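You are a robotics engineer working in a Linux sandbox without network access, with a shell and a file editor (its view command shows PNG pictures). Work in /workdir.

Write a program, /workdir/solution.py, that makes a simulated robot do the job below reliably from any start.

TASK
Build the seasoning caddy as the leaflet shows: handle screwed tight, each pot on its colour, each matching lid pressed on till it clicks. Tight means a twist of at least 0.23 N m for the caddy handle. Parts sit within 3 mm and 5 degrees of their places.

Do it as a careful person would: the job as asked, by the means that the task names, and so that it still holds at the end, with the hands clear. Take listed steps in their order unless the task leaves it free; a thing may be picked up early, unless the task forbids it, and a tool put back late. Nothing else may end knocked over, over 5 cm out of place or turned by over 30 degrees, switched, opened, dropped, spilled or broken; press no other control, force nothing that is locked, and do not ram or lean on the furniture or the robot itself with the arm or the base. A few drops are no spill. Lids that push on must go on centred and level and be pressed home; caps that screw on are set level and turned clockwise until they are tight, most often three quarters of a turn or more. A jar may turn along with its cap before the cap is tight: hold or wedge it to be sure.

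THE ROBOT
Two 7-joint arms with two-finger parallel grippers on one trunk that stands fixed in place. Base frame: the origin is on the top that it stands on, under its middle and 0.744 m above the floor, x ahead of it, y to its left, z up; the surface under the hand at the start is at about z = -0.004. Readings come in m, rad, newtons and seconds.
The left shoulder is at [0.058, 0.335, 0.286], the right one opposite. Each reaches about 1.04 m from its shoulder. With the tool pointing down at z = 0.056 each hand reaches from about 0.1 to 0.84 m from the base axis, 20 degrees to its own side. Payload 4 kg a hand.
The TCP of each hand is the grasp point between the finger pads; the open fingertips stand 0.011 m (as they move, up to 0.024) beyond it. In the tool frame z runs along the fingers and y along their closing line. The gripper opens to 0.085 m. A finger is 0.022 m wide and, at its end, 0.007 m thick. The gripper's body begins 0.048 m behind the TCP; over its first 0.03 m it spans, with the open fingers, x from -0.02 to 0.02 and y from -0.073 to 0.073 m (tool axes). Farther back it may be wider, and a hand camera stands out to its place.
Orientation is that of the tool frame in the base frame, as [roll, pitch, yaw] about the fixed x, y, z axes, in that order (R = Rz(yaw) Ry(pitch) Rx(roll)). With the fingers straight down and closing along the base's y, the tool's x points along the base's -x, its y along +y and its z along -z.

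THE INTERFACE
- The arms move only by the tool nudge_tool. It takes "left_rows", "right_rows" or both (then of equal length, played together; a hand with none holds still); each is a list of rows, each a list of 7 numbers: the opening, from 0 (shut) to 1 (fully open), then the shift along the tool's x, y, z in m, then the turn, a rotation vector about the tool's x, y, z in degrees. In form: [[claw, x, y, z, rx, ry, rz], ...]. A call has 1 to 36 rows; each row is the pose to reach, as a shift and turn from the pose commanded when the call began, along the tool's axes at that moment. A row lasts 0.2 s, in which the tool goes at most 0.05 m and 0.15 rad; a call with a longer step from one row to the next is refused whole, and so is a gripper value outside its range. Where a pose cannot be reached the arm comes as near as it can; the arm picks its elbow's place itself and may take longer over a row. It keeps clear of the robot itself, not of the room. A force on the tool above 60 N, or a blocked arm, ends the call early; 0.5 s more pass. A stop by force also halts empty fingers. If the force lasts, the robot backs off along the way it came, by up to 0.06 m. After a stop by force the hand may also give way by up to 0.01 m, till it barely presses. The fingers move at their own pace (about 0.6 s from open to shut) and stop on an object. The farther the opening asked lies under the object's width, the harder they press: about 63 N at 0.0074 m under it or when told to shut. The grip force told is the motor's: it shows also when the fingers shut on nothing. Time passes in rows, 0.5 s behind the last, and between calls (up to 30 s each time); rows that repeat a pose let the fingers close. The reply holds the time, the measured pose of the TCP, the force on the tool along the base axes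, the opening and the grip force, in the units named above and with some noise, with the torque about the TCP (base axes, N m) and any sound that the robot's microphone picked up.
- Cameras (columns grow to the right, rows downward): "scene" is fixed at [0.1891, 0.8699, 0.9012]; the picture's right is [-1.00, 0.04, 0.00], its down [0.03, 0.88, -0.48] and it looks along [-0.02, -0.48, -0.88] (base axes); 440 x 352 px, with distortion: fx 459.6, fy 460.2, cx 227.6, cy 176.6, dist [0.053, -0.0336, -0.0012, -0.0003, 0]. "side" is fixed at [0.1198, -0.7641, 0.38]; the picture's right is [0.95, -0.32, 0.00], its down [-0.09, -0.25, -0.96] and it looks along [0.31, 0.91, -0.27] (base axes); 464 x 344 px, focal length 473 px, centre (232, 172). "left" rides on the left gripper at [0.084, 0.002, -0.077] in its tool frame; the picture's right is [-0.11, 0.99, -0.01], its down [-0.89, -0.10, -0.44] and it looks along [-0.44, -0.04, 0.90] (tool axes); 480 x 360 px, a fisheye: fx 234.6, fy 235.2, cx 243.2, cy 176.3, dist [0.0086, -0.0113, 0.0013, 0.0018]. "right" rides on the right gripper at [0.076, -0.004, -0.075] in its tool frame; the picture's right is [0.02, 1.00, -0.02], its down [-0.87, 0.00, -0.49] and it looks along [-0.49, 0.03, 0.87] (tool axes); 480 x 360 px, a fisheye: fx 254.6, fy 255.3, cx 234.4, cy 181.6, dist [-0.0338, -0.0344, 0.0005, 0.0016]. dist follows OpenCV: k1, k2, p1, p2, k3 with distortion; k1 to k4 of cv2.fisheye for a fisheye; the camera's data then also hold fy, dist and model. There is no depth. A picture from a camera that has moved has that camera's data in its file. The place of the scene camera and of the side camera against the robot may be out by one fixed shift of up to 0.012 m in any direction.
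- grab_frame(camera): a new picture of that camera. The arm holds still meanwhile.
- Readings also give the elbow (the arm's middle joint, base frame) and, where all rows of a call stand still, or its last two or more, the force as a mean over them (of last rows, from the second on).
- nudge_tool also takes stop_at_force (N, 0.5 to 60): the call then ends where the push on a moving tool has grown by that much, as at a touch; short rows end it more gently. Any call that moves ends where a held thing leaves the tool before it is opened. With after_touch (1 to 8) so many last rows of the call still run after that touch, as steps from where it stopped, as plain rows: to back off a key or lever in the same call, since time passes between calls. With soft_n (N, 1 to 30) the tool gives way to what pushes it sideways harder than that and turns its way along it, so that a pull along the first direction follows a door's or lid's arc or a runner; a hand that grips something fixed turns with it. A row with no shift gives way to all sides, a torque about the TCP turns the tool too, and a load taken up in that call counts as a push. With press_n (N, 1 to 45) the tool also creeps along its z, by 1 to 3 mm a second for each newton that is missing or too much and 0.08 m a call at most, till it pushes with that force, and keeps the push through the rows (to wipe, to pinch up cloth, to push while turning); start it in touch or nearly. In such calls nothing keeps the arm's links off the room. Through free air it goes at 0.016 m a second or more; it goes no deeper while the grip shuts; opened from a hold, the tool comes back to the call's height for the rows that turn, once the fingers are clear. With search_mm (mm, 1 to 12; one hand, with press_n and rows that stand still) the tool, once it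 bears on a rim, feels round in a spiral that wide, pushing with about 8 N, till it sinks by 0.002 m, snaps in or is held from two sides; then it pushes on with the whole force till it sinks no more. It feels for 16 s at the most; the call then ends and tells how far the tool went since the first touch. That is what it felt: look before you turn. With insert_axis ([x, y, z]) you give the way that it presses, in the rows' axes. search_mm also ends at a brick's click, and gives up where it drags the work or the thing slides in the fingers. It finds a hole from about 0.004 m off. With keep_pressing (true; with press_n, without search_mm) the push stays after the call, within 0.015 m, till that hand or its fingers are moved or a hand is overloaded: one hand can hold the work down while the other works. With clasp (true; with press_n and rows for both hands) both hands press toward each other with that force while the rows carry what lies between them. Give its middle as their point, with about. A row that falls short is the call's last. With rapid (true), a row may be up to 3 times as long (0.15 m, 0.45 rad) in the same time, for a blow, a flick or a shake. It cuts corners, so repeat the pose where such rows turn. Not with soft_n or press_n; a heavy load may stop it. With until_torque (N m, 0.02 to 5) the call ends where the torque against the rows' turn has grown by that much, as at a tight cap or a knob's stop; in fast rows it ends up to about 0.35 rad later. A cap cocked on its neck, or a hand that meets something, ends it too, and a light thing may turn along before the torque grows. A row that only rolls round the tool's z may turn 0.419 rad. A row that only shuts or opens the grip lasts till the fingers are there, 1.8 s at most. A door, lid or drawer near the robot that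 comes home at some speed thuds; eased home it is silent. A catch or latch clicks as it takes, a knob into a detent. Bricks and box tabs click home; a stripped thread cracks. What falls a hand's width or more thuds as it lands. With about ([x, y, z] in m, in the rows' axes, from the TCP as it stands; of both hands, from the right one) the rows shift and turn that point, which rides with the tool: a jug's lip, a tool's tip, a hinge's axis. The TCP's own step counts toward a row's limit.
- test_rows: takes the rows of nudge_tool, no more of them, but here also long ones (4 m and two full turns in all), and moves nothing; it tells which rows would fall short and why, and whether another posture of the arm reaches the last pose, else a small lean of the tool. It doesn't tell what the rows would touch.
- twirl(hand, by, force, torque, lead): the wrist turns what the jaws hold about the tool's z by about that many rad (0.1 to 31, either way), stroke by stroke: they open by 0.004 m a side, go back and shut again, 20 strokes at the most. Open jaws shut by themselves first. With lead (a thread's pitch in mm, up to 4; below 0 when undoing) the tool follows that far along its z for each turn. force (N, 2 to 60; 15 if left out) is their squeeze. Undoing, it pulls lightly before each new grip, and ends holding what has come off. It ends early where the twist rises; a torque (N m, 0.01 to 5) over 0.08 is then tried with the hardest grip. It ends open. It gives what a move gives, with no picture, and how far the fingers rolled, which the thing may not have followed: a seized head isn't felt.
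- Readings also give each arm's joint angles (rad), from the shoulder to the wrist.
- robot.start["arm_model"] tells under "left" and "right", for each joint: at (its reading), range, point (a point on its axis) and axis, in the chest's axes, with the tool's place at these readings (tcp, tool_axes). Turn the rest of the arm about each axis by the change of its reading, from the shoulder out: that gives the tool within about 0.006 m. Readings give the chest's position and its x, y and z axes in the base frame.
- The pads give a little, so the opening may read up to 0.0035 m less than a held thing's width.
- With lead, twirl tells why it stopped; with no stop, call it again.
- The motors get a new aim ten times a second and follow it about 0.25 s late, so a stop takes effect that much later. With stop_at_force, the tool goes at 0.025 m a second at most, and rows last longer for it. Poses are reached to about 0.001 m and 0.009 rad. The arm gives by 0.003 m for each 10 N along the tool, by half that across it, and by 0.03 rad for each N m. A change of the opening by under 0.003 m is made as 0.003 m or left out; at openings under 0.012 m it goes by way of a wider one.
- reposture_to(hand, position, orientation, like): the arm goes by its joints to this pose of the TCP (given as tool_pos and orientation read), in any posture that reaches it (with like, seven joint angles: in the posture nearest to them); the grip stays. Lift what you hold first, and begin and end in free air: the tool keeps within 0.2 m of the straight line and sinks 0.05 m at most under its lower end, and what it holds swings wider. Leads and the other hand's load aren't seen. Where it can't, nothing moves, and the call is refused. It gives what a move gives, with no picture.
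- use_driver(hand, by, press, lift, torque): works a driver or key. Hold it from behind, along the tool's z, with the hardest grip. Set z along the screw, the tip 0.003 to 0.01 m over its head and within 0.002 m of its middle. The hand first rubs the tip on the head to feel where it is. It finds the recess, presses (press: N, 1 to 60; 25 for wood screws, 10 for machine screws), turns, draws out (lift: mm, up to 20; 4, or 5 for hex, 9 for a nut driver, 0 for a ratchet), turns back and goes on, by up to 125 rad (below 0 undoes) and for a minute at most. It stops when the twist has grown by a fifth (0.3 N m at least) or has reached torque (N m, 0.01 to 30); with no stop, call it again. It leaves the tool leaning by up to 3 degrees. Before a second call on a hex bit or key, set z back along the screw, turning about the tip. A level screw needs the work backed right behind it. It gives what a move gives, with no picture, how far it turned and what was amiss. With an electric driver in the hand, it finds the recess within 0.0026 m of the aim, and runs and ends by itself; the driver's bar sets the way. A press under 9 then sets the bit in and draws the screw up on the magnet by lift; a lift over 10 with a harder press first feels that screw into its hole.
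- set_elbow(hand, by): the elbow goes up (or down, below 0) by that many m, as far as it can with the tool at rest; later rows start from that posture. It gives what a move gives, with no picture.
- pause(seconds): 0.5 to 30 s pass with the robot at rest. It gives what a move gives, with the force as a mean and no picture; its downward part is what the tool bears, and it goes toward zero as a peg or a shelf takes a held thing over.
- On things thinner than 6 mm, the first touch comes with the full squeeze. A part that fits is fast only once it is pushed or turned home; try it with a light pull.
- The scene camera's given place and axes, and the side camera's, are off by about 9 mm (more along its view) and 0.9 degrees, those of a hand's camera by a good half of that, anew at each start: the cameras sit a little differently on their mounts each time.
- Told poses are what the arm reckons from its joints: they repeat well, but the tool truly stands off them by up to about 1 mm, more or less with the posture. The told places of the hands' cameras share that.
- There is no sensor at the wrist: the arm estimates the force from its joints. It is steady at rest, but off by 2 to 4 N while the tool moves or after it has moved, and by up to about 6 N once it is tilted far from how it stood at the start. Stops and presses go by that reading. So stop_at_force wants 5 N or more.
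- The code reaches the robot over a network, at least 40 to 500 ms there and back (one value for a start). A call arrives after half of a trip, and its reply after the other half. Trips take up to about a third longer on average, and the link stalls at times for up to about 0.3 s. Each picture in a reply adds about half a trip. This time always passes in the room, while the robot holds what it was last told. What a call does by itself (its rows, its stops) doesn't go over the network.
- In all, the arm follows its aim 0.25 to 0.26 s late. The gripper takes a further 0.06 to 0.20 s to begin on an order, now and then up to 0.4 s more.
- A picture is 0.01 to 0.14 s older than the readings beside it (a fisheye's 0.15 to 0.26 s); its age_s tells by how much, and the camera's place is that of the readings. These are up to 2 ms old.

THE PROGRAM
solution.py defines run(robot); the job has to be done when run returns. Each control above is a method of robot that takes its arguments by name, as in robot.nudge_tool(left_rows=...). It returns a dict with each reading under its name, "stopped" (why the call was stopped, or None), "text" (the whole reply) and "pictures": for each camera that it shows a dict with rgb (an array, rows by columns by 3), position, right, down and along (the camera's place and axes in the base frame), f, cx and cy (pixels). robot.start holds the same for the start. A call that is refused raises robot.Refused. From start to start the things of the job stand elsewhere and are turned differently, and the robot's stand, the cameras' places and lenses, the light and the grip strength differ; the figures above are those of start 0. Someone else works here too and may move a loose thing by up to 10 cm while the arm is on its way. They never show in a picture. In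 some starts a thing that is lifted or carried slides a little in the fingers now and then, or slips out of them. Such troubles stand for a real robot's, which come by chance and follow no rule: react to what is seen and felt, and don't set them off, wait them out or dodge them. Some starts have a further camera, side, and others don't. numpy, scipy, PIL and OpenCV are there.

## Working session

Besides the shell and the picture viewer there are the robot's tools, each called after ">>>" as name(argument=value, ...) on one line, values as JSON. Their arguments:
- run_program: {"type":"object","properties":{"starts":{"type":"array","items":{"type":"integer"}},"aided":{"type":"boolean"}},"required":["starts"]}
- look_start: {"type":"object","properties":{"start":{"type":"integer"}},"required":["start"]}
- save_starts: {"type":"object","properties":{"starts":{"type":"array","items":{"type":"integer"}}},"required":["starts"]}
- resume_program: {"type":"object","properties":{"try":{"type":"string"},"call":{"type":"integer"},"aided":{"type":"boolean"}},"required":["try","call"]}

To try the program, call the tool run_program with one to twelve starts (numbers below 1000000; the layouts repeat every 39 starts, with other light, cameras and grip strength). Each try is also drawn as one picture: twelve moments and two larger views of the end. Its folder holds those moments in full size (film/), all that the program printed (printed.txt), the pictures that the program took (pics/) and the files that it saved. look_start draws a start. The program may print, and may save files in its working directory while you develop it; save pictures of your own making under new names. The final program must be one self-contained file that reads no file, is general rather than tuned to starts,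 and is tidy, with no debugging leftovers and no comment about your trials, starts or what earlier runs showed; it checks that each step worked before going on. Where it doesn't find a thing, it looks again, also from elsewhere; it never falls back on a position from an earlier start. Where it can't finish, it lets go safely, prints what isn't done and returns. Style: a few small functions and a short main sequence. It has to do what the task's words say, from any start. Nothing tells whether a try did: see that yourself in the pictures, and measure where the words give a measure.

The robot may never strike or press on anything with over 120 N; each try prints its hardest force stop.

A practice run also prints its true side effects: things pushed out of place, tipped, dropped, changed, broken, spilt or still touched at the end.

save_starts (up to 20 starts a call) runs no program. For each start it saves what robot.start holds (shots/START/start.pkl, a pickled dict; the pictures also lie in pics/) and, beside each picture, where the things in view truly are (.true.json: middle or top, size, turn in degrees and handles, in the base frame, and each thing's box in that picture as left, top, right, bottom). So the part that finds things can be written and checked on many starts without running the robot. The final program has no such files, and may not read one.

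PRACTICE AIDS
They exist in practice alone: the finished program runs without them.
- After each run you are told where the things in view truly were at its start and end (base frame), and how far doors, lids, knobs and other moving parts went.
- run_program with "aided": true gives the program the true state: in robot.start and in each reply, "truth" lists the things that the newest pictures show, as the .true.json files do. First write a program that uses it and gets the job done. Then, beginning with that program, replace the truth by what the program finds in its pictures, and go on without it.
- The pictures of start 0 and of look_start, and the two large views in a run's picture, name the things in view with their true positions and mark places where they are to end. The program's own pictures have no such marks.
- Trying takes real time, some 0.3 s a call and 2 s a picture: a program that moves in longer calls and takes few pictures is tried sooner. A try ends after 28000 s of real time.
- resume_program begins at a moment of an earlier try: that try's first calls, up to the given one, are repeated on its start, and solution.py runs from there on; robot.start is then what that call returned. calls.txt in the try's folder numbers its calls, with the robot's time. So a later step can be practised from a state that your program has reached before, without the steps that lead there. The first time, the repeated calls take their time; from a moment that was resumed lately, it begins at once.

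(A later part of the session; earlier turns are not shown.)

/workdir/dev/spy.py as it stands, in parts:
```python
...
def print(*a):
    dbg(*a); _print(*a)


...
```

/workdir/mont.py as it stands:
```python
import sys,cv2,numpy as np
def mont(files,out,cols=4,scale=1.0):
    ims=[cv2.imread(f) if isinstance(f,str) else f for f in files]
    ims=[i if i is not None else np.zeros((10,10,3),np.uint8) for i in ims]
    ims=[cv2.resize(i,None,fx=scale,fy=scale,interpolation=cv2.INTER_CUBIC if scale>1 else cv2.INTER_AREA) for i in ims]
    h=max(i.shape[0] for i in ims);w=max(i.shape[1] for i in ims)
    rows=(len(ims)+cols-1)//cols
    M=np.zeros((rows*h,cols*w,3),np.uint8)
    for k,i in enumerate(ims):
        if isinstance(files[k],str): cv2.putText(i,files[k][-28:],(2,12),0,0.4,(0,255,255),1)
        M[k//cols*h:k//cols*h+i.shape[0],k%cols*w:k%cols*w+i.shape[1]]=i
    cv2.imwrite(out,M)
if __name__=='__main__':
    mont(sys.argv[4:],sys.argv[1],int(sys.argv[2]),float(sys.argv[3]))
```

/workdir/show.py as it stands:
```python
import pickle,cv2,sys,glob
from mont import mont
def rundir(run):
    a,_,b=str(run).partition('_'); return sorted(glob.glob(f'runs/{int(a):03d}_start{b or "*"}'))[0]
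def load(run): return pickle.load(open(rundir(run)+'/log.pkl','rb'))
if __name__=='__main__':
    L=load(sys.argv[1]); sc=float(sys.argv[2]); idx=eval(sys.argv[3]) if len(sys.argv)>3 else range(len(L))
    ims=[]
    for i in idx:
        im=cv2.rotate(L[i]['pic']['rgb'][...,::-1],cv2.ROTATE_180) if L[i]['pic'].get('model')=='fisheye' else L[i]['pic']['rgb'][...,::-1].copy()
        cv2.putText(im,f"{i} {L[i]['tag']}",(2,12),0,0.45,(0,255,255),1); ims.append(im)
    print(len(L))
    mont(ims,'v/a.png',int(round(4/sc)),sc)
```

>>> run_program(starts=[0,21,23,26,24,29,31,14,37,2,16,33], aided=true)

```text
start 0: the program ran to its end; ended at 141 s after 94 calls; force stops 0; side effects: none; picture: runs/013_start0/film.png
truly, at the start (base frame, m): caddy base middle [0.268, 0.321, 0.05], turned -86.0 degrees; wooden spacer middle [0.151, 0.253, 0.009], turned -83.0 degrees; four hole plate middle [0.339, 0.066, 0.019], turned 99.0 degrees; red seasoning pot middle [0.144, 0.549, 0.035], turned 65.0 degrees; white seasoning pot middle [0.311, 0.448, 0.039], turned -71.0 degrees; green seasoning pot middle [0.383, 0.374, 0.039], turned 28.0 degrees; yellow seasoning pot middle [0.454, 0.288, 0.033], turned 167.0 degrees; caddy handle middle [0.19, 0.142, 0.015], turned 138.0 degrees; red pot lid middle [0.138, 0.062, 0.011], turned -79.0 degrees; white pot lid middle [0.251, 0.506, 0.022], turned -113.0 degrees; green pot lid middle [0.311, 0.185, 0.022], turned 15.0 degrees; yellow pot lid middle [0.384, 0.655, 0.022], turned -168.0 degrees; caddy leaflet middle [0.583, -0.125, 0.125], turned -90.0 degrees; bamboo board middle [0.3, 0.323, 0.001], turned -86.0 degrees; tea towel middle [0.302, -0.26, 0.016], its own corners [[0.331, -0.175, 0.006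], [0.414, -0.298, 0.003], [0.282, -0.289, 0.044], [0.235, -0.159, -0.004]], 27% lying open; yellow t-shirt middle [0.234, 0.888, 0.027], its own corners (two of the hem, then the upper outer ends) [[0.244, 0.809, -0.003], [0.23, 0.881, -0.003], [0.329, 0.944, -0.003], [0.161, 0.828, -0.003]], the middle of its top edge [0.251, 0.973, 0.001], 21% lying open
truly, at the end (base frame, m): caddy base middle [0.268, 0.321, 0.05], turned -86.0 degrees; wooden spacer middle [0.151, 0.253, 0.009], turned -83.0 degrees; four hole plate middle [0.339, 0.066, 0.019], turned 99.0 degrees; red seasoning pot middle [0.144, 0.549, 0.035], turned 65.0 degrees; white seasoning pot middle [0.311, 0.448, 0.039], turned -71.0 degrees; green seasoning pot middle [0.383, 0.374, 0.039], turned 28.0 degrees; yellow seasoning pot middle [0.454, 0.288, 0.033], turned 167.0 degrees; caddy handle middle [0.19, 0.142, 0.015], turned 138.0 degrees; red pot lid middle [0.138, 0.062, 0.011], turned -79.0 degrees; white pot lid middle [0.251, 0.506, 0.022], turned -113.0 degrees; green pot lid middle [0.311, 0.185, 0.022], turned 15.0 degrees; yellow pot lid middle [0.384, 0.655, 0.022], turned -168.0 degrees; yellow t-shirt middle [0.234, 0.888, 0.027], its own corners (two of the hem, then the upper outer ends) [[0.244, 0.809, -0.003], [0.23, 0.881, -0.003], [0.329, 0.944, -0.003], [0.161, 0.828, -0.003]], the middle of its top edge [0.251, 0.973, 0.001], 21% lying open; bamboo board middle [0.3, 0.323, 0.001], turned -86.0 degrees; tea towel middle [0.302, -0.26, 0.016], its own corners [[0.331, -0.175, 0.006], [0.414, -0.298, 0.003], [0.282, -0.289, 0.044], [0.235, -0.159, -0.004]], 27% lying open; caddy leaflet middle [0.583, -0.125, 0.125], turned -90.0 degrees
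real 121 cpu 0

start 21: the program ran to its end; ended at 185 s after 103 calls; force stops 0; side effects: none; picture: runs/013_start21/film.png
truly, at the start (base frame, m): caddy base middle [0.319, -0.157, 0.041], turned -87.0 degrees; wooden spacer middle [0.206, -0.124, 0.003], turned 31.0 degrees; four hole plate middle [0.416, -0.433, 0.013], turned 170.0 degrees; red seasoning pot middle [0.167, 0.047, 0.014], turned 88.0 degrees; white seasoning pot middle [0.42, 0.155, 0.031], turned 163.0 degrees; yellow seasoning pot middle [0.404, 0.035, 0.031], turned 126.0 degrees; green seasoning pot middle [0.292, 0.19, 0.02], turned 27.0 degrees; caddy handle middle [0.201, -0.405, 0.004], turned -118.0 degrees; red pot lid middle [0.269, -0.481, 0.015], turned 28.0 degrees; white pot lid middle [0.403, -0.291, 0.015], turned -57.0 degrees; yellow pot lid middle [0.485, -0.041, 0.015], turned 3.0 degrees; green pot lid middle [0.339, 0.065, 0.015], turned -12.0 degrees; caddy leaflet middle [0.631, -0.59, 0.125], turned -86.0 degrees; bamboo board middle [0.363, -0.166, -0.004], turned -89.0 degrees; yellow t-shirt middle [0.322, 0.401, 0.022], its own corners (two of the hem, then the upper outer ends) [[0.329, 0.322, -0.008], [0.318, 0.394, -0.008], [0.42, 0.452, -0.009], [0.247, 0.345, -0.009]], the middle of its top edge [0.343, 0.485, -0.005], 21% lying open
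truly, at the end (base frame, m): caddy base middle [0.319, -0.157, 0.041], turned -87.0 degrees; wooden spacer middle [0.206, -0.124, 0.003], turned 31.0 degrees; four hole plate middle [0.416, -0.433, 0.013], turned 170.0 degrees; red seasoning pot middle [0.167, 0.047, 0.014], turned 88.0 degrees; white seasoning pot middle [0.42, 0.155, 0.031], turned 163.0 degrees; yellow seasoning pot middle [0.404, 0.035, 0.031], turned 126.0 degrees; green seasoning pot middle [0.292, 0.19, 0.02], turned 27.0 degrees; caddy handle middle [0.201, -0.405, 0.004], turned -118.0 degrees; red pot lid middle [0.269, -0.481, 0.015], turned 28.0 degrees; white pot lid middle [0.403, -0.291, 0.015], turned -57.0 degrees; yellow pot lid middle [0.485, -0.041, 0.015], turned 3.0 degrees; green pot lid middle [0.339, 0.065, 0.015], turned -12.0 degrees; tea towel middle [0.338, -0.749, 0.011], its own corners [[0.37, -0.666, 0.001], [0.447, -0.792, -0.002], [0.316, -0.777, 0.039], [0.275, -0.645, -0.009]], 27% lying open; bamboo board middle [0.363, -0.166, -0.004], turned -89.0 degrees; yellow t-shirt middle [0.322, 0.401, 0.022], its own corners (two of the hem, then the upper outer ends) [[0.329, 0.322, -0.008], [0.318, 0.394, -0.008], [0.42, 0.452, -0.009], [0.247, 0.345, -0.009]], the middle of its top edge [0.343, 0.485, -0.005], 21% lying open
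real 155 cpu 0

start 23: the program crashed; ended at 9 s after 5 calls; force stops 0; side effects: none; picture: runs/013_start23/film.png
truly, at the start (base frame, m): caddy base middle [0.302, -0.229, 0.048], turned -92.0 degrees; wooden spacer middle [0.166, -0.202, 0.01], turned 71.0 degrees; four hole plate middle [0.369, -0.461, 0.02], turned -163.0 degrees; red seasoning pot middle [0.159, 0.007, 0.021], turned -89.0 degrees; white seasoning pot middle [0.24, 0.149, 0.027], turned 76.0 degrees; green seasoning pot middle [0.449, -0.306, 0.038], turned -172.0 degrees; yellow seasoning pot middle [0.438, 0.045, 0.038], turned -13.0 degrees; caddy handle middle [0.12, -0.379, 0.011], turned 5.0 degrees; red pot lid middle [0.143, -0.532, 0.012], turned -36.0 degrees; white pot lid middle [0.177, -0.285, 0.012], turned 12.0 degrees; green pot lid middle [0.429, -0.111, 0.022], turned -65.0 degrees; yellow pot lid middle [0.385, 0.166, 0.012], turned -83.0 degrees; bamboo board middle [0.334, -0.23, 0.004], turned -92.0 degrees; caddy leaflet middle [0.567, -0.652, 0.129], turned -90.0 degrees
truly, at the end (base frame, m): caddy base middle [0.302, -0.229, 0.048], turned -92.0 degrees; wooden spacer middle [0.166, -0.202, 0.01], turned 71.0 degrees; four hole plate middle [0.369, -0.461, 0.02], turned -163.0 degrees; red seasoning pot middle [0.159, 0.007, 0.021], turned -89.0 degrees; white seasoning pot middle [0.24, 0.149, 0.027], turned 76.0 degrees; green seasoning pot middle [0.449, -0.306, 0.038], turned -172.0 degrees; yellow seasoning pot middle [0.438, 0.045, 0.038], turned -13.0 degrees; caddy handle middle [0.12, -0.38, 0.011], turned 4.0 degrees; red pot lid middle [0.143, -0.532, 0.012], turned -36.0 degrees; white pot lid middle [0.177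, -0.285, 0.012], turned 12.0 degrees; green pot lid middle [0.429, -0.111, 0.022], turned -65.0 degrees; yellow pot lid middle [0.385, 0.166, 0.012], turned -83.0 degrees; bamboo board middle [0.334, -0.23, 0.004], turned -92.0 degrees; yellow t-shirt middle [0.319, 0.356, 0.03], its own corners (two of the hem, then the upper outer ends) [[0.321, 0.277, 0.0], [0.315, 0.349, 0.0], [0.42, 0.401, -0.001], [0.24, 0.305, -0.001]], the middle of its top edge [0.346, 0.439, 0.003], 21% lying open; caddy leaflet middle [0.567, -0.652, 0.129], turned -90.0 degrees
real 7 cpu 0
Traceback (most recent call last):
  File "solution.py", line 303, in run
    _run(Spy(robot))
    ~~~~^^^^^^^^^^^^
  File "solution.py", line 237, in run
    shot(arms[0], viewpoint(arms[0], mid, 0 * Z, -heading(mid - arms[0].shoulder), 0.34))
    ~~~~^^^^^^^^^^^^^^^^^^^^^^^^^^^^^^^^^^^^^^^^^^^^^^^^^^^^^^^^^^^^^^^^^^^^^^^^^^^^^^^^^
  File "solution.py", line 234, in shot
    arm.travel(T); arm.follow([T]); robot.grab_frame(camera=arm.name)
    ~~~~~~~~~~^^^
  File "solution.py", line 191, in travel
    self.follow(self.route(overhead(goal), rows)[1:])
    ~~~~~~~~~~~^^^^^^^^^^^^^^^^^^^^^^^^^^^^^^^^^^^^^^
  File "solution.py", line 150, in follow
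    reply = self.read(self.robot.nudge_tool(**{self.name + "_rows": rows.round(6).tolist()}, **options))
                      ~~~~~~~~~~~~~~~~~~~~~^^^^^^^^^^^^^^^^^^^^^^^^^^^^^^^^^^^^^^^^^^^^^^^^^^^^^^^^^^^^
  File "solution.py", line 276, in call
    r = getattr(s.r, name)(**k)
Refused: row 1 steps farther than a row can; nothing moved

start 26: the program ran to its end; ended at 196 s after 105 calls; force stops 0; side effects: none; picture: runs/013_start26/film.png
truly, at the start (base frame, m): caddy base middle [0.352, 0.244, 0.047], turned -100.0 degrees; wooden spacer middle [0.18, 0.356, 0.007], turned -134.0 degrees; four hole plate middle [0.397, 0.015, 0.017], turned -171.0 degrees; yellow seasoning pot middle [0.547, 0.158, 0.019], turned -98.0 degrees; white seasoning pot middle [0.348, 0.362, 0.036], turned 109.0 degrees; red seasoning pot middle [0.443, 0.543, 0.036], turned -12.0 degrees; green seasoning pot middle [0.433, 0.426, 0.036], turned -145.0 degrees; caddy handle middle [0.208, 0.106, 0.013], turned -111.0 degrees; yellow pot lid middle [0.316, 0.576, 0.016], turned -8.0 degrees; white pot lid middle [0.188, 0.452, 0.009], turned -132.0 degrees; red pot lid middle [0.217, -0.04, 0.016], turned 8.0 degrees; green pot lid middle [0.505, 0.266, 0.014], turned -31.0 degrees; yellow t-shirt middle [0.329, 0.784, 0.026], its own corners (two of the hem, then the upper outer ends) [[0.333, 0.705, -0.004], [0.325, 0.777, -0.004], [0.428, 0.832, -0.004], [0.252, 0.73, -0.004]], the middle of its top edge [0.352, 0.867, -0.001], 21% lying open; bamboo board middle [0.358, 0.239, 0.0], turned -91.0 degrees; caddy leaflet middle [0.599, -0.24, 0.13], turned -89.0 degrees
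truly, at the end (base frame, m): caddy base middle [0.352, 0.244, 0.047], turned -100.0 degrees; wooden spacer middle [0.18, 0.356, 0.007], turned -134.0 degrees; four hole plate middle [0.397, 0.015, 0.017], turned -171.0 degrees; yellow seasoning pot middle [0.547, 0.158, 0.019], turned -98.0 degrees; white seasoning pot middle [0.348, 0.362, 0.036], turned 109.0 degrees; red seasoning pot middle [0.443, 0.543, 0.036], turned -12.0 degrees; green seasoning pot middle [0.433, 0.426, 0.036], turned -145.0 degrees; caddy handle middle [0.208, 0.106, 0.013], turned -111.0 degrees; yellow pot lid middle [0.316, 0.576, 0.016], turned -8.0 degrees; white pot lid middle [0.188, 0.452, 0.009], turned -132.0 degrees; red pot lid middle [0.217, -0.04, 0.016], turned 8.0 degrees; green pot lid middle [0.505, 0.266, 0.014], turned -31.0 degrees; caddy leaflet middle [0.599, -0.24, 0.13], turned -89.0 degrees; bamboo board middle [0.358, 0.239, 0.0], turned -91.0 degrees; tea towel middle [0.31, -0.366, 0.015], its own corners [[0.345, -0.284, 0.005], [0.418, -0.413, 0.002], [0.287, -0.393, 0.043], [0.25, -0.26, -0.005]], 27% lying open; yellow t-shirt middle [0.329, 0.784, 0.026], its own corners (two of the hem, then the upper outer ends) [[0.333, 0.705, -0.004], [0.325, 0.777, -0.004], [0.428, 0.832, -0.004], [0.252, 0.73, -0.004]], the middle of its top edge [0.352, 0.867, -0.001], 21% lying open
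real 159 cpu 0

start 24: the program ran to its end; ended at 187 s after 107 calls; force stops 0; side effects: none; picture: runs/013_start24/film.png
truly, at the start (base frame, m): caddy base middle [0.338, 0.117, 0.05], turned -87.0 degrees; wooden spacer middle [0.186, -0.011, 0.007], turned 89.0 degrees; four hole plate middle [0.394, -0.135, 0.02], turned 93.0 degrees; red seasoning pot middle [0.205, 0.23, 0.028], turned -159.0 degrees; white seasoning pot middle [0.472, 0.302, 0.039], turned 159.0 degrees; green seasoning pot middle [0.435, 0.42, 0.039], turned 164.0 degrees; yellow seasoning pot middle [0.472, 0.206, 0.039], turned -65.0 degrees; caddy handle middle [0.28, -0.03, 0.022], turned -48.0 degrees; red pot lid middle [0.206, -0.16, 0.023], turned -159.0 degrees; white pot lid middle [0.193, 0.343, 0.012], turned 21.0 degrees; green pot lid middle [0.401, 0.311, 0.023], turned 69.0 degrees; yellow pot lid middle [0.454, 0.011, 0.023], turned 175.0 degrees; bamboo board middle [0.356, 0.11, 0.003], turned -94.0 degrees; yellow t-shirt middle [0.363, 0.681, 0.03], its own corners (two of the hem, then the upper outer ends) [[0.362, 0.602, -0.001], [0.359, 0.674, -0.001], [0.465, 0.723, -0.001], [0.283, 0.632, -0.001]], the middle of its top edge [0.391, 0.763, 0.003], 21% lying open
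truly, at the end (base frame, m): caddy base middle [0.338, 0.117, 0.05], turned -87.0 degrees; wooden spacer middle [0.186, -0.011, 0.007], turned 89.0 degrees; four hole plate middle [0.394, -0.135, 0.02], turned 93.0 degrees; red seasoning pot middle [0.205, 0.23, 0.028], turned -159.0 degrees; white seasoning pot middle [0.472, 0.302, 0.039], turned 159.0 degrees; green seasoning pot middle [0.435, 0.42, 0.039], turned 164.0 degrees; yellow seasoning pot middle [0.472, 0.206, 0.039], turned -65.0 degrees; caddy handle middle [0.28, -0.03, 0.022], turned -48.0 degrees; red pot lid middle [0.206, -0.16, 0.023], turned -159.0 degrees; white pot lid middle [0.193, 0.343, 0.012], turned 21.0 degrees; green pot lid middle [0.401, 0.311, 0.023], turned 69.0 degrees; yellow pot lid middle [0.454, 0.011, 0.023], turned 175.0 degrees; yellow t-shirt middle [0.363, 0.681, 0.03], its own corners (two of the hem, then the upper outer ends) [[0.362, 0.602, -0.001], [0.359, 0.674, -0.001], [0.465, 0.723, -0.001], [0.283, 0.632, -0.001]], the middle of its top edge [0.391, 0.763, 0.003], 21% lying open; tea towel middle [0.274, -0.466, 0.018], its own corners [[0.314, -0.386, 0.008], [0.379, -0.519, 0.005], [0.25, -0.492, 0.046], [0.221, -0.357, -0.001]], 27% lying open; caddy leaflet middle [0.586, -0.361, 0.138], turned -92.0 degrees; bamboo board middle [0.356, 0.11, 0.003], turned -94.0 degrees
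real 157 cpu 0

start 29: the program ran to its end; ended at 216 s after 108 calls; force stops 0; side effects: none; picture: runs/013_start29/film.png
truly, at the start (base frame, m): caddy base middle [0.301, 0.148, 0.055], turned -87.0 degrees; wooden spacer middle [0.168, 0.014, 0.01], turned 78.0 degrees; four hole plate middle [0.355, -0.178, 0.023], turned 176.0 degrees; yellow seasoning pot middle [0.478, 0.168, 0.039], turned -130.0 degrees; white seasoning pot middle [0.394, 0.496, 0.032], turned -86.0 degrees; green seasoning pot middle [0.183, 0.393, 0.032], turned 104.0 degrees; red seasoning pot middle [0.165, 0.245, 0.032], turned 173.0 degrees; caddy handle middle [0.173, 0.127, 0.014], turned -151.0 degrees; yellow pot lid middle [0.43, 0.029, 0.026], turned -113.0 degrees; white pot lid middle [0.369, 0.274, 0.026], turned 120.0 degrees; green pot lid middle [0.289, 0.303, 0.026], turned 116.0 degrees; red pot lid middle [0.22, -0.213, 0.02], turned 61.0 degrees; bamboo board middle [0.33, 0.131, 0.005], turned -93.0 degrees; yellow t-shirt middle [0.331, 0.7, 0.032], its own corners (two of the hem, then the upper outer ends) [[0.331, 0.621, 0.001], [0.326, 0.693, 0.001], [0.432, 0.744, 0.001], [0.251, 0.649, 0.001]], the middle of its top edge [0.358, 0.782, 0.005], 21% lying open
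truly, at the end (base frame, m): caddy base middle [0.301, 0.148, 0.055], turned -87.0 degrees; wooden spacer middle [0.168, 0.014, 0.01], turned 78.0 degrees; four hole plate middle [0.355, -0.178, 0.023], turned 176.0 degrees; yellow seasoning pot middle [0.478, 0.168, 0.039], turned -130.0 degrees; white seasoning pot middle [0.394, 0.496, 0.032], turned -86.0 degrees; green seasoning pot middle [0.183, 0.393, 0.032], turned 104.0 degrees; red seasoning pot middle [0.165, 0.245, 0.032], turned 173.0 degrees; caddy handle middle [0.173, 0.127, 0.014], turned -151.0 degrees; yellow pot lid middle [0.43, 0.029, 0.026], turned -113.0 degrees; white pot lid middle [0.369, 0.274, 0.026], turned 120.0 degrees; green pot lid middle [0.289, 0.303, 0.026], turned 116.0 degrees; red pot lid middle [0.22, -0.213, 0.02], turned 61.0 degrees; yellow t-shirt middle [0.331, 0.7, 0.032], its own corners (two of the hem, then the upper outer ends) [[0.331, 0.621, 0.001], [0.326, 0.693, 0.001], [0.432, 0.744, 0.001], [0.251, 0.649, 0.001]], the middle of its top edge [0.358, 0.782, 0.005], 21% lying open; caddy leaflet middle [0.561, -0.332, 0.139], turned -93.0 degrees; tea towel middle [0.262, -0.448, 0.02], its own corners [[0.301, -0.367, 0.01], [0.369, -0.499, 0.007], [0.238, -0.474, 0.048], [0.207, -0.34, 0.001]], 27% lying open; bamboo board middle [0.33, 0.131, 0.005], turned -93.0 degrees
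real 179 cpu 0

start 31: the program ran to its end; ended at 198 s after 106 calls; force stops 0; side effects: none; picture: runs/013_start31/film.png
truly, at the start (base frame, m): caddy base middle [0.321, 0.129, 0.042], turned -95.0 degrees; wooden spacer middle [0.225, -0.042, 0.001], turned -94.0 degrees; four hole plate middle [0.422, -0.114, 0.013], turned 2.0 degrees; red seasoning pot middle [0.211, 0.019, 0.021], turned -164.0 degrees; white seasoning pot middle [0.451, 0.294, 0.032], turned -102.0 degrees; yellow seasoning pot middle [0.41, 0.408, 0.032], turned 38.0 degrees; green seasoning pot middle [0.443, 0.18, 0.032], turned -105.0 degrees; caddy handle middle [0.251, -0.117, 0.01], turned 180.0 degrees; red pot lid middle [0.474, 0.087, 0.016], turned -165.0 degrees; white pot lid middle [0.187, 0.249, 0.006], turned -17.0 degrees; yellow pot lid middle [0.293, -0.212, 0.016], turned 7.0 degrees; green pot lid middle [0.316, 0.345, 0.016], turned 129.0 degrees; bamboo board middle [0.36, 0.124, -0.003], turned -85.0 degrees; yellow t-shirt middle [0.283, 0.688, 0.023], its own corners (two of the hem, then the upper outer ends) [[0.295, 0.61, -0.007], [0.28, 0.681, -0.007], [0.377, 0.745, -0.007], [0.211, 0.627, -0.007]], the middle of its top edge [0.299, 0.773, -0.003], 21% lying open
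truly, at the end (base frame, m): caddy base middle [0.321, 0.129, 0.042], turned -95.0 degrees; wooden spacer middle [0.225, -0.042, 0.001], turned -94.0 degrees; four hole plate middle [0.422, -0.114, 0.013], turned 2.0 degrees; red seasoning pot middle [0.211, 0.019, 0.021], turned -164.0 degrees; white seasoning pot middle [0.451, 0.294, 0.032], turned -102.0 degrees; yellow seasoning pot middle [0.41, 0.408, 0.032], turned 38.0 degrees; green seasoning pot middle [0.443, 0.18, 0.032], turned -105.0 degrees; caddy handle middle [0.251, -0.117, 0.01], turned 180.0 degrees; red pot lid middle [0.474, 0.087, 0.016], turned -165.0 degrees; white pot lid middle [0.187, 0.249, 0.006], turned -17.0 degrees; yellow pot lid middle [0.293, -0.212, 0.016], turned 7.0 degrees; green pot lid middle [0.316, 0.345, 0.016], turned 129.0 degrees; yellow t-shirt middle [0.283, 0.688, 0.023], its own corners (two of the hem, then the upper outer ends) [[0.295, 0.61, -0.007], [0.28, 0.681, -0.007], [0.377, 0.745, -0.007], [0.211, 0.627, -0.007]], the middle of its top edge [0.299, 0.773, -0.003], 21% lying open; tea towel middle [0.372, -0.459, 0.012], its own corners [[0.399, -0.373, 0.002], [0.484, -0.495, -0.001], [0.352, -0.488, 0.04], [0.303, -0.359, -0.008]], 27% lying open; bamboo board middle [0.36, 0.124, -0.003], turned -85.0 degrees; caddy leaflet middle [0.652, -0.319, 0.127], turned -86.0 degrees
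real 163 cpu 0

start 14: the program ran to its end; ended at 187 s after 94 calls; force stops 0; side effects: none; picture: runs/013_start14/film.png
truly, at the start (base frame, m): caddy base middle [0.297, 0.329, 0.047], turned -78.0 degrees; wooden spacer middle [0.185, 0.239, 0.008], turned -104.0 degrees; four hole plate middle [0.36, 0.019, 0.018], turned -36.0 degrees; red seasoning pot middle [0.18, 0.489, 0.025], turned -48.0 degrees; white seasoning pot middle [0.303, 0.599, 0.036], turned 160.0 degrees; green seasoning pot middle [0.275, 0.686, 0.025], turned -132.0 degrees; yellow seasoning pot middle [0.175, 0.659, 0.025], turned -26.0 degrees; caddy handle middle [0.321, 0.209, 0.02], turned 20.0 degrees; red pot lid middle [0.209, -0.037, 0.01], turned 10.0 degrees; white pot lid middle [0.312, 0.456, 0.02], turned -83.0 degrees; green pot lid middle [0.454, 0.43, 0.02], turned 18.0 degrees; yellow pot lid middle [0.43, 0.498, 0.02], turned 3.0 degrees; yellow t-shirt middle [0.297, 0.885, 0.028], its own corners (two of the hem, then the upper outer ends) [[0.305, 0.806, -0.003], [0.293, 0.878, -0.003], [0.394, 0.937, -0.003], [0.222, 0.827, -0.003]], the middle of its top edge [0.317, 0.969, 0.001], 21% lying open; caddy leaflet middle [0.618, -0.136, 0.133], turned -87.0 degrees; tea towel middle [0.33, -0.265, 0.016], its own corners [[0.361, -0.181, 0.007], [0.44, -0.307, 0.003], [0.308, -0.293, 0.044], [0.266, -0.162, -0.003]], 27% lying open; bamboo board middle [0.346, 0.318, 0.001], turned -88.0 degrees
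truly, at the end (base frame, m): caddy base middle [0.297, 0.329, 0.047], turned -78.0 degrees; wooden spacer middle [0.185, 0.239, 0.008], turned -104.0 degrees; four hole plate middle [0.36, 0.019, 0.018], turned -36.0 degrees; red seasoning pot middle [0.18, 0.489, 0.025], turned -48.0 degrees; white seasoning pot middle [0.303, 0.599, 0.036], turned 160.0 degrees; green seasoning pot middle [0.275, 0.686, 0.025], turned -132.0 degrees; yellow seasoning pot middle [0.175, 0.659, 0.025], turned -26.0 degrees; caddy handle middle [0.321, 0.209, 0.02], turned 20.0 degrees; red pot lid middle [0.209, -0.037, 0.01], turned 10.0 degrees; white pot lid middle [0.312, 0.456, 0.02], turned -83.0 degrees; green pot lid middle [0.454, 0.43, 0.02], turned 18.0 degrees; yellow pot lid middle [0.43, 0.498, 0.02], turned 3.0 degrees; yellow t-shirt middle [0.297, 0.885, 0.028], its own corners (two of the hem, then the upper outer ends) [[0.305, 0.806, -0.003], [0.293, 0.878, -0.003], [0.394, 0.937, -0.003], [0.222, 0.827, -0.003]], the middle of its top edge [0.317, 0.969, 0.001], 21% lying open; bamboo board middle [0.346, 0.318, 0.001], turned -88.0 degrees; tea towel middle [0.33, -0.265, 0.016], its own corners [[0.361, -0.181, 0.007], [0.44, -0.307, 0.003], [0.308, -0.293, 0.044], [0.266, -0.162, -0.003]], 27% lying open; caddy leaflet middle [0.618, -0.136, 0.133], turned -87.0 degrees
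real 152 cpu 0

start 37: the program ran to its end; ended at 167 s after 99 calls; force stops 0; side effects: none; picture: runs/013_start37/film.png
truly, at the start (base frame, m): caddy base middle [0.287, -0.288, 0.049], turned -84.0 degrees; wooden spacer middle [0.187, -0.509, 0.007], turned 83.0 degrees; four hole plate middle [0.395, -0.525, 0.017], turned -175.0 degrees; red seasoning pot middle [0.251, 0.034, 0.037], turned 31.0 degrees; white seasoning pot middle [0.17, -0.073, 0.037], turned -152.0 degrees; green seasoning pot middle [0.314, -0.157, 0.037], turned -176.0 degrees; yellow seasoning pot middle [0.479, -0.274, 0.031], turned -46.0 degrees; caddy handle middle [0.26, -0.473, 0.019], turned -152.0 degrees; red pot lid middle [0.253, -0.663, 0.009], turned -27.0 degrees; white pot lid middle [0.13, -0.182, 0.009], turned 169.0 degrees; green pot lid middle [0.353, -0.409, 0.019], turned -25.0 degrees; yellow pot lid middle [0.349, 0.082, 0.009], turned -103.0 degrees; bamboo board middle [0.32, -0.285, -0.002], turned -84.0 degrees; caddy leaflet middle [0.628, -0.703, 0.116], turned -77.0 degrees; yellow t-shirt middle [0.227, 0.276, 0.025], its own corners (two of the hem, then the upper outer ends) [[0.24, 0.198, -0.005], [0.224, 0.269, -0.005], [0.319, 0.336, -0.006], [0.157, 0.213, -0.006]], the middle of its top edge [0.24, 0.362, -0.002], 21% lying open
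truly, at the end (base frame, m): caddy base middle [0.287, -0.288, 0.049], turned -84.0 degrees; wooden spacer middle [0.187, -0.509, 0.007], turned 83.0 degrees; four hole plate middle [0.395, -0.525, 0.017], turned -175.0 degrees; red seasoning pot middle [0.251, 0.034, 0.037], turned 31.0 degrees; white seasoning pot middle [0.17, -0.073, 0.037], turned -152.0 degrees; green seasoning pot middle [0.314, -0.157, 0.037], turned -176.0 degrees; yellow seasoning pot middle [0.479, -0.274, 0.031], turned -46.0 degrees; caddy handle middle [0.26, -0.473, 0.019], turned -152.0 degrees; red pot lid middle [0.253, -0.663, 0.009], turned -27.0 degrees; white pot lid middle [0.13, -0.182, 0.009], turned 169.0 degrees; green pot lid middle [0.353, -0.409, 0.019], turned -25.0 degrees; yellow pot lid middle [0.349, 0.082, 0.009], turned -103.0 degrees; tea towel middle [0.349, -0.867, 0.014], its own corners [[0.374, -0.781, 0.004], [0.462, -0.9, 0.001], [0.33, -0.897, 0.041], [0.277, -0.77, -0.006]], 27% lying open; bamboo board middle [0.32, -0.285, -0.002], turned -84.0 degrees; yellow t-shirt middle [0.227, 0.276, 0.025], its own corners (two of the hem, then the upper outer ends) [[0.24, 0.198, -0.005], [0.224, 0.269, -0.005], [0.319, 0.336, -0.006], [0.157, 0.213, -0.006]], the middle of its top edge [0.24, 0.362, -0.002], 21% lying open
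real 143 cpu 0

start 2: the program ran to its end; ended at 179 s after 102 calls; force stops 0; side effects: none; picture: runs/013_start2/film.png
truly, at the start (base frame, m): caddy base middle [0.336, -0.255, 0.047], turned -85.0 degrees; wooden spacer middle [0.231, -0.446, 0.009], turned -11.0 degrees; four hole plate middle [0.444, -0.493, 0.019], turned 105.0 degrees; yellow seasoning pot middle [0.469, -0.337, 0.036], turned -63.0 degrees; white seasoning pot middle [0.409, 0.103, 0.025], turned -166.0 degrees; red seasoning pot middle [0.47, -0.071, 0.036], turned 49.0 degrees; green seasoning pot middle [0.229, -0.069, 0.036], turned 117.0 degrees; caddy handle middle [0.213, -0.269, 0.014], turned -113.0 degrees; yellow pot lid middle [0.234, 0.116, 0.01], turned 158.0 degrees; white pot lid middle [0.185, -0.165, 0.01], turned 109.0 degrees; red pot lid middle [0.34, -0.629, 0.01], turned -10.0 degrees; green pot lid middle [0.476, -0.163, 0.021], turned 95.0 degrees; caddy leaflet middle [0.672, -0.688, 0.126], turned -81.0 degrees; tea towel middle [0.385, -0.828, 0.017], its own corners [[0.41, -0.742, 0.007], [0.498, -0.862, 0.004], [0.366, -0.858, 0.045], [0.314, -0.73, -0.003]], 27% lying open; bamboo board middle [0.37, -0.252, 0.002], turned -85.0 degrees
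truly, at the end (base frame, m): caddy base middle [0.336, -0.255, 0.047], turned -85.0 degrees; wooden spacer middle [0.231, -0.446, 0.009], turned -11.0 degrees; four hole plate middle [0.444, -0.493, 0.019], turned 105.0 degrees; yellow seasoning pot middle [0.469, -0.337, 0.036], turned -63.0 degrees; white seasoning pot middle [0.409, 0.103, 0.025], turned -166.0 degrees; red seasoning pot middle [0.47, -0.071, 0.036], turned 49.0 degrees; green seasoning pot middle [0.229, -0.069, 0.036], turned 117.0 degrees; caddy handle middle [0.213, -0.269, 0.014], turned -113.0 degrees; yellow pot lid middle [0.234, 0.116, 0.01], turned 158.0 degrees; white pot lid middle [0.185, -0.165, 0.01], turned 109.0 degrees; red pot lid middle [0.34, -0.629, 0.01], turned -10.0 degrees; green pot lid middle [0.476, -0.163, 0.021], turned 95.0 degrees; bamboo board middle [0.37, -0.252, 0.002], turned -85.0 degrees; yellow t-shirt middle [0.269, 0.316, 0.028], its own corners (two of the hem, then the upper outer ends) [[0.282, 0.238, -0.002], [0.266, 0.309, -0.002], [0.361, 0.376, -0.003], [0.198, 0.253, -0.003]], the middle of its top edge [0.282, 0.402, 0.001], 21% lying open
real 149 cpu 0

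start 16: the program ran to its end; ended at 193 s after 111 calls; force stops 0; side effects: none; picture: runs/013_start16/film.png
truly, at the start (base frame, m): caddy base middle [0.27, 0.091, 0.048], turned -94.0 degrees; wooden spacer middle [0.216, -0.069, 0.02], turned 40.0 degrees; four hole plate middle [0.315, -0.162, 0.019], turned -175.0 degrees; red seasoning pot middle [0.157, 0.307, 0.026], turned 55.0 degrees; white seasoning pot middle [0.302, 0.481, 0.026], turned -68.0 degrees; yellow seasoning pot middle [0.302, 0.376, 0.037], turned -88.0 degrees; green seasoning pot middle [0.413, 0.285, 0.037], turned -173.0 degrees; caddy handle middle [0.139, -0.12, 0.015], turned -113.0 degrees; red pot lid middle [0.187, -0.253, 0.013], turned 134.0 degrees; white pot lid middle [0.152, -0.025, 0.018], turned -99.0 degrees; yellow pot lid middle [0.406, 0.36, 0.022], turned -42.0 degrees; green pot lid middle [0.436, 0.025, 0.017], turned -38.0 degrees; bamboo board middle [0.3, 0.108, 0.003], turned -94.0 degrees; yellow t-shirt middle [0.306, 0.646, 0.029], its own corners (two of the hem, then the upper outer ends) [[0.306, 0.567, -0.001], [0.302, 0.64, -0.001], [0.407, 0.69, -0.002], [0.226, 0.596, -0.002]], the middle of its top edge [0.333, 0.729, 0.002], 21% lying open
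truly, at the end (base frame, m): caddy base middle [0.27, 0.091, 0.048], turned -94.0 degrees; wooden spacer middle [0.216, -0.069, 0.02], turned 40.0 degrees; four hole plate middle [0.315, -0.162, 0.019], turned -175.0 degrees; red seasoning pot middle [0.157, 0.307, 0.026], turned 55.0 degrees; white seasoning pot middle [0.302, 0.481, 0.026], turned -68.0 degrees; yellow seasoning pot middle [0.302, 0.376, 0.037], turned -88.0 degrees; green seasoning pot middle [0.413, 0.285, 0.037], turned -173.0 degrees; caddy handle middle [0.139, -0.12, 0.015], turned -113.0 degrees; red pot lid middle [0.187, -0.253, 0.013], turned 134.0 degrees; white pot lid middle [0.152, -0.025, 0.018], turned -99.0 degrees; yellow pot lid middle [0.406, 0.36, 0.022], turned -42.0 degrees; green pot lid middle [0.436, 0.025, 0.017], turned -38.0 degrees; yellow t-shirt middle [0.306, 0.646, 0.029], its own corners (two of the hem, then the upper outer ends) [[0.306, 0.567, -0.001], [0.302, 0.64, -0.001], [0.407, 0.69, -0.002], [0.226, 0.596, -0.002]], the middle of its top edge [0.333, 0.729, 0.002], 21% lying open; tea towel middle [0.235, -0.502, 0.018], its own corners [[0.274, -0.421, 0.008], [0.341, -0.553, 0.005], [0.211, -0.528, 0.046], [0.181, -0.393, -0.002]], 27% lying open; caddy leaflet middle [0.535, -0.386, 0.14], turned -93.0 degrees; bamboo board middle [0.3, 0.108, 0.003], turned -94.0 degrees
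real 165 cpu 0

start 33: the program ran to its end; ended at 178 s after 100 calls; force stops 0; side effects: none; picture: runs/013_start33/film.png
truly, at the start (base frame, m): caddy base middle [0.246, -0.212, 0.054], turned -105.0 degrees; wooden spacer middle [0.128, -0.393, 0.013], turned -67.0 degrees; four hole plate middle [0.333, -0.5, 0.023], turned 87.0 degrees; yellow seasoning pot middle [0.259, 0.144, 0.032], turned -130.0 degrees; white seasoning pot middle [0.414, -0.014, 0.042], turned 64.0 degrees; red seasoning pot middle [0.208, 0.02, 0.042], turned -153.0 degrees; green seasoning pot middle [0.147, 0.132, 0.037], turned 90.0 degrees; caddy handle middle [0.102, -0.45, 0.014], turned 130.0 degrees; yellow pot lid middle [0.426, -0.148, 0.022], turned -44.0 degrees; white pot lid middle [0.12, 0.017, 0.015], turned 24.0 degrees; red pot lid middle [0.392, -0.275, 0.026], turned 75.0 degrees; green pot lid middle [0.164, -0.604, 0.015], turned -54.0 degrees; bamboo board middle [0.284, -0.229, 0.005], turned -91.0 degrees; yellow t-shirt middle [0.263, 0.339, 0.032], its own corners (two of the hem, then the upper outer ends) [[0.267, 0.26, 0.001], [0.259, 0.332, 0.001], [0.363, 0.387, 0.001], [0.186, 0.285, 0.001]], the middle of its top edge [0.287, 0.422, 0.005], 21% lying open
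truly, at the end (base frame, m): caddy base middle [0.246, -0.212, 0.054], turned -105.0 degrees; wooden spacer middle [0.128, -0.393, 0.013], turned -67.0 degrees; four hole plate middle [0.333, -0.5, 0.023], turned 87.0 degrees; yellow seasoning pot middle [0.259, 0.144, 0.032], turned -130.0 degrees; white seasoning pot middle [0.414, -0.014, 0.042], turned 64.0 degrees; red seasoning pot middle [0.208, 0.02, 0.042], turned -153.0 degrees; green seasoning pot middle [0.147, 0.132, 0.037], turned 90.0 degrees; caddy handle middle [0.102, -0.45, 0.014], turned 130.0 degrees; yellow pot lid middle [0.426, -0.148, 0.022], turned -44.0 degrees; white pot lid middle [0.12, 0.017, 0.015], turned 24.0 degrees; red pot lid middle [0.392, -0.275, 0.026], turned 75.0 degrees; green pot lid middle [0.164, -0.604, 0.015], turned -54.0 degrees; bamboo board middle [0.284, -0.229, 0.005], turned -91.0 degrees; yellow t-shirt middle [0.263, 0.339, 0.032], its own corners (two of the hem, then the upper outer ends) [[0.267, 0.26, 0.001], [0.259, 0.332, 0.001], [0.363, 0.387, 0.001], [0.186, 0.285, 0.001]], the middle of its top edge [0.287, 0.422, 0.005], 21% lying open; tea towel middle [0.239, -0.811, 0.02], its own corners [[0.274, -0.729, 0.011], [0.347, -0.858, 0.007], [0.216, -0.838, 0.048], [0.18, -0.705, 0.001]], 27% lying open
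real 149 cpu 0
```

```bash
cd /workdir; grep "REFUSED\|\['" runs/013*/dbg.txt | cut -c1-400
```

```text
runs/013_start23/dbg.txt:   #4 nudge r 20 t9 p[0.4444, -0.2737, 0.2756] q[-0.54, 1.22, -2.14, 1.68, 1.11, 2.05, 3.06] F[0.3, 0.4, -1.1] T[-0.03, -0.01, -0.02] w0.0851 g0.2  ['right hand out of reach, approached as far as the arm can: row 11 (row 11: joint 6, 7 at its end (1 is at the shoulder); short by 0.007 m and 0.122 ra']
runs/013_start23/dbg.txt:   #5 nudge_tool REFUSED row 1 steps farther than a row can; nothing moved
```

```bash
cd /workdir; cut -c1-150 runs/013_start23/dbg.txt; python3 -c "
import pickle
for s in range(39):
    d=pickle.load(open(f'shots/{s}/start.pkl','rb')); print(s,d['left_joint angles'][2::2],d['right_joint angles'][2::2],end=' ; ')
"; python3 show.py 13_21 0.66
```

```text
   #1 nudge l 8 t2 p[0.2697, 0.1452, 0.3293] q[0.06, -0.07, -0.6, 1.84, -0.04, 1.35, 3.01] F[0.1, -1.1, 0.0] T[0.23, -0.13, -0.1] w0.0851 g0.1  
   #2 repos l 0 t5 p[0.27, 0.1446, 0.3305] q[0.67, -0.07, -0.05, 1.85, -0.0, 1.36, 2.95] F[-0.3, -0.2, 0.0] T[0.15, -0.17, -0.06] w0.0851 g0.0  
   #3 nudge r 1 t6 p[0.4988, -0.3349, 0.2598] q[-0.7, 0.59, -1.13, 1.56, 0.55, 1.34, 2.65] F[0.7, 0.4, -0.5] T[0.0, 0.14, -0.08] w0.0851 g0.0  
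   #4 nudge r 20 t9 p[0.4444, -0.2737, 0.2756] q[-0.54, 1.22, -2.14, 1.68, 1.11, 2.05, 3.06] F[0.3, 0.4, -1.1] T[-0.03, -0.01, -0.02] w0.0851 g0.2  ['
   #5 nudge_tool REFUSED row 1 steps farther than a row can; nothing moved
real 7 cpu 0
0 [0.389, -0.157, -2.393] [-0.019, 0.009, 2.255] ; 1 [0.756, -0.108, -2.587] [0.0, 0.0, 2.229] ; 2 [0.065, -0.026, 2.299] [0.45, -0.206, -2.395] ; 3 [0.66, -0.208, -2.553] [0.04, -0.024, 2.34] ; 4 [0.585, -0.122, -2.69] [0.033, -0.012, 2.306] ; 5 [1.323, 0.712, 2.347] [-0.045, 0.014, 2.347] ; 6 [0.649, -0.211, -2.494] [-0.014, 0.005, 2.334] ; 7 [-0.192, 0.084, 2.443] [-1.492, 0.599, 2.457] ; 8 [0.689, -0.34, -2.361] [0.016, -0.009, 2.281] ; 9 [0.456, -0.159, -2.389] [0.023, -0.014, 2.33] ; 10 [0.504, -0.232, -2.403] [0.017, -0.007, 2.276] ; 11 [-0.145, 0.098, 2.48] [0.492, -0.157, -2.4] ; 12 [0.391, -0.162, -2.358] [0.031, -0.01, 2.34] ; 13 [0.848, -0.304, -2.475] [0.033, -0.016, 2.272] ; 14 [0.48, -0.218, -1.691] [0.019, -0.007, 2.307] ; 15 [-0.339, 0.202, 2.485] [0.904, -0.405, -2.477] ; 16 [0.923, -0.175, -2.557] [-0.042, 0.021, 2.243] ; 17 [-0.644, 0.187, 2.512] [-1.443, 0.62, 2.409] ; 18 [1.052, -0.248, -2.506] [0.007, -0.003, 2.295] ; 19 [0.241, -0.094, -2.374] [0.021, -0.009, 2.286] ; 20 [0.424, -0.033, -2.52] [0.005, -0.003, 2.278] ; 21 [-0.459, 0.204, 2.412] [1.182, -0.342, -2.69] ; 22 [0.513, -0.056, -2.545] [0.012, -0.005, 2.318] ; 23 [-0.428, 0.271, 2.421] [-1.119, 0.564, 2.634] ; 24 [0.628, -0.302, -2.424] [-0.012, 0.005, 2.323] ; 25 [-0.049, 0.021, 2.274] [0.36, -0.161, -2.393] ; 26 [0.501, -0.215, -2.375] [0.016, -0.005, 2.328] ; 27 [0.885, -0.211, -2.492] [0.014, -0.005, 2.327] ; 28 [-0.34, 0.159, 2.412] [-1.524, 0.693, 2.342] ; 29 [0.407, -0.047, -2.464] [0.035, -0.014, 2.307] ; 30 [0.023, -0.014, 2.334] [0.909, -0.175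, -2.545] ; 31 [0.838, -0.206, -2.557] [0.112, -0.049, 2.307] ; 32 [0.014, -0.009, 2.536] [1.054, -0.293, -2.449] ; 33 [-0.695, 0.222, 2.464] [-1.449, 0.583, 2.463] ; 34 [0.778, -0.311, -2.436] [-0.003, 0.0, 2.314] ; 35 [-0.054, 0.028, 2.398] [0.243, -0.098, -2.382] ; 36 [0.169, -0.017, -1.859] [-0.005, 0.003, 2.238] ; 37 [-0.424, 0.192, 2.157] [1.049, -0.3, -2.478] ; 38 [-0.23, 0.154, 2.445] [0.801, -0.232, -2.512] ; 17
```

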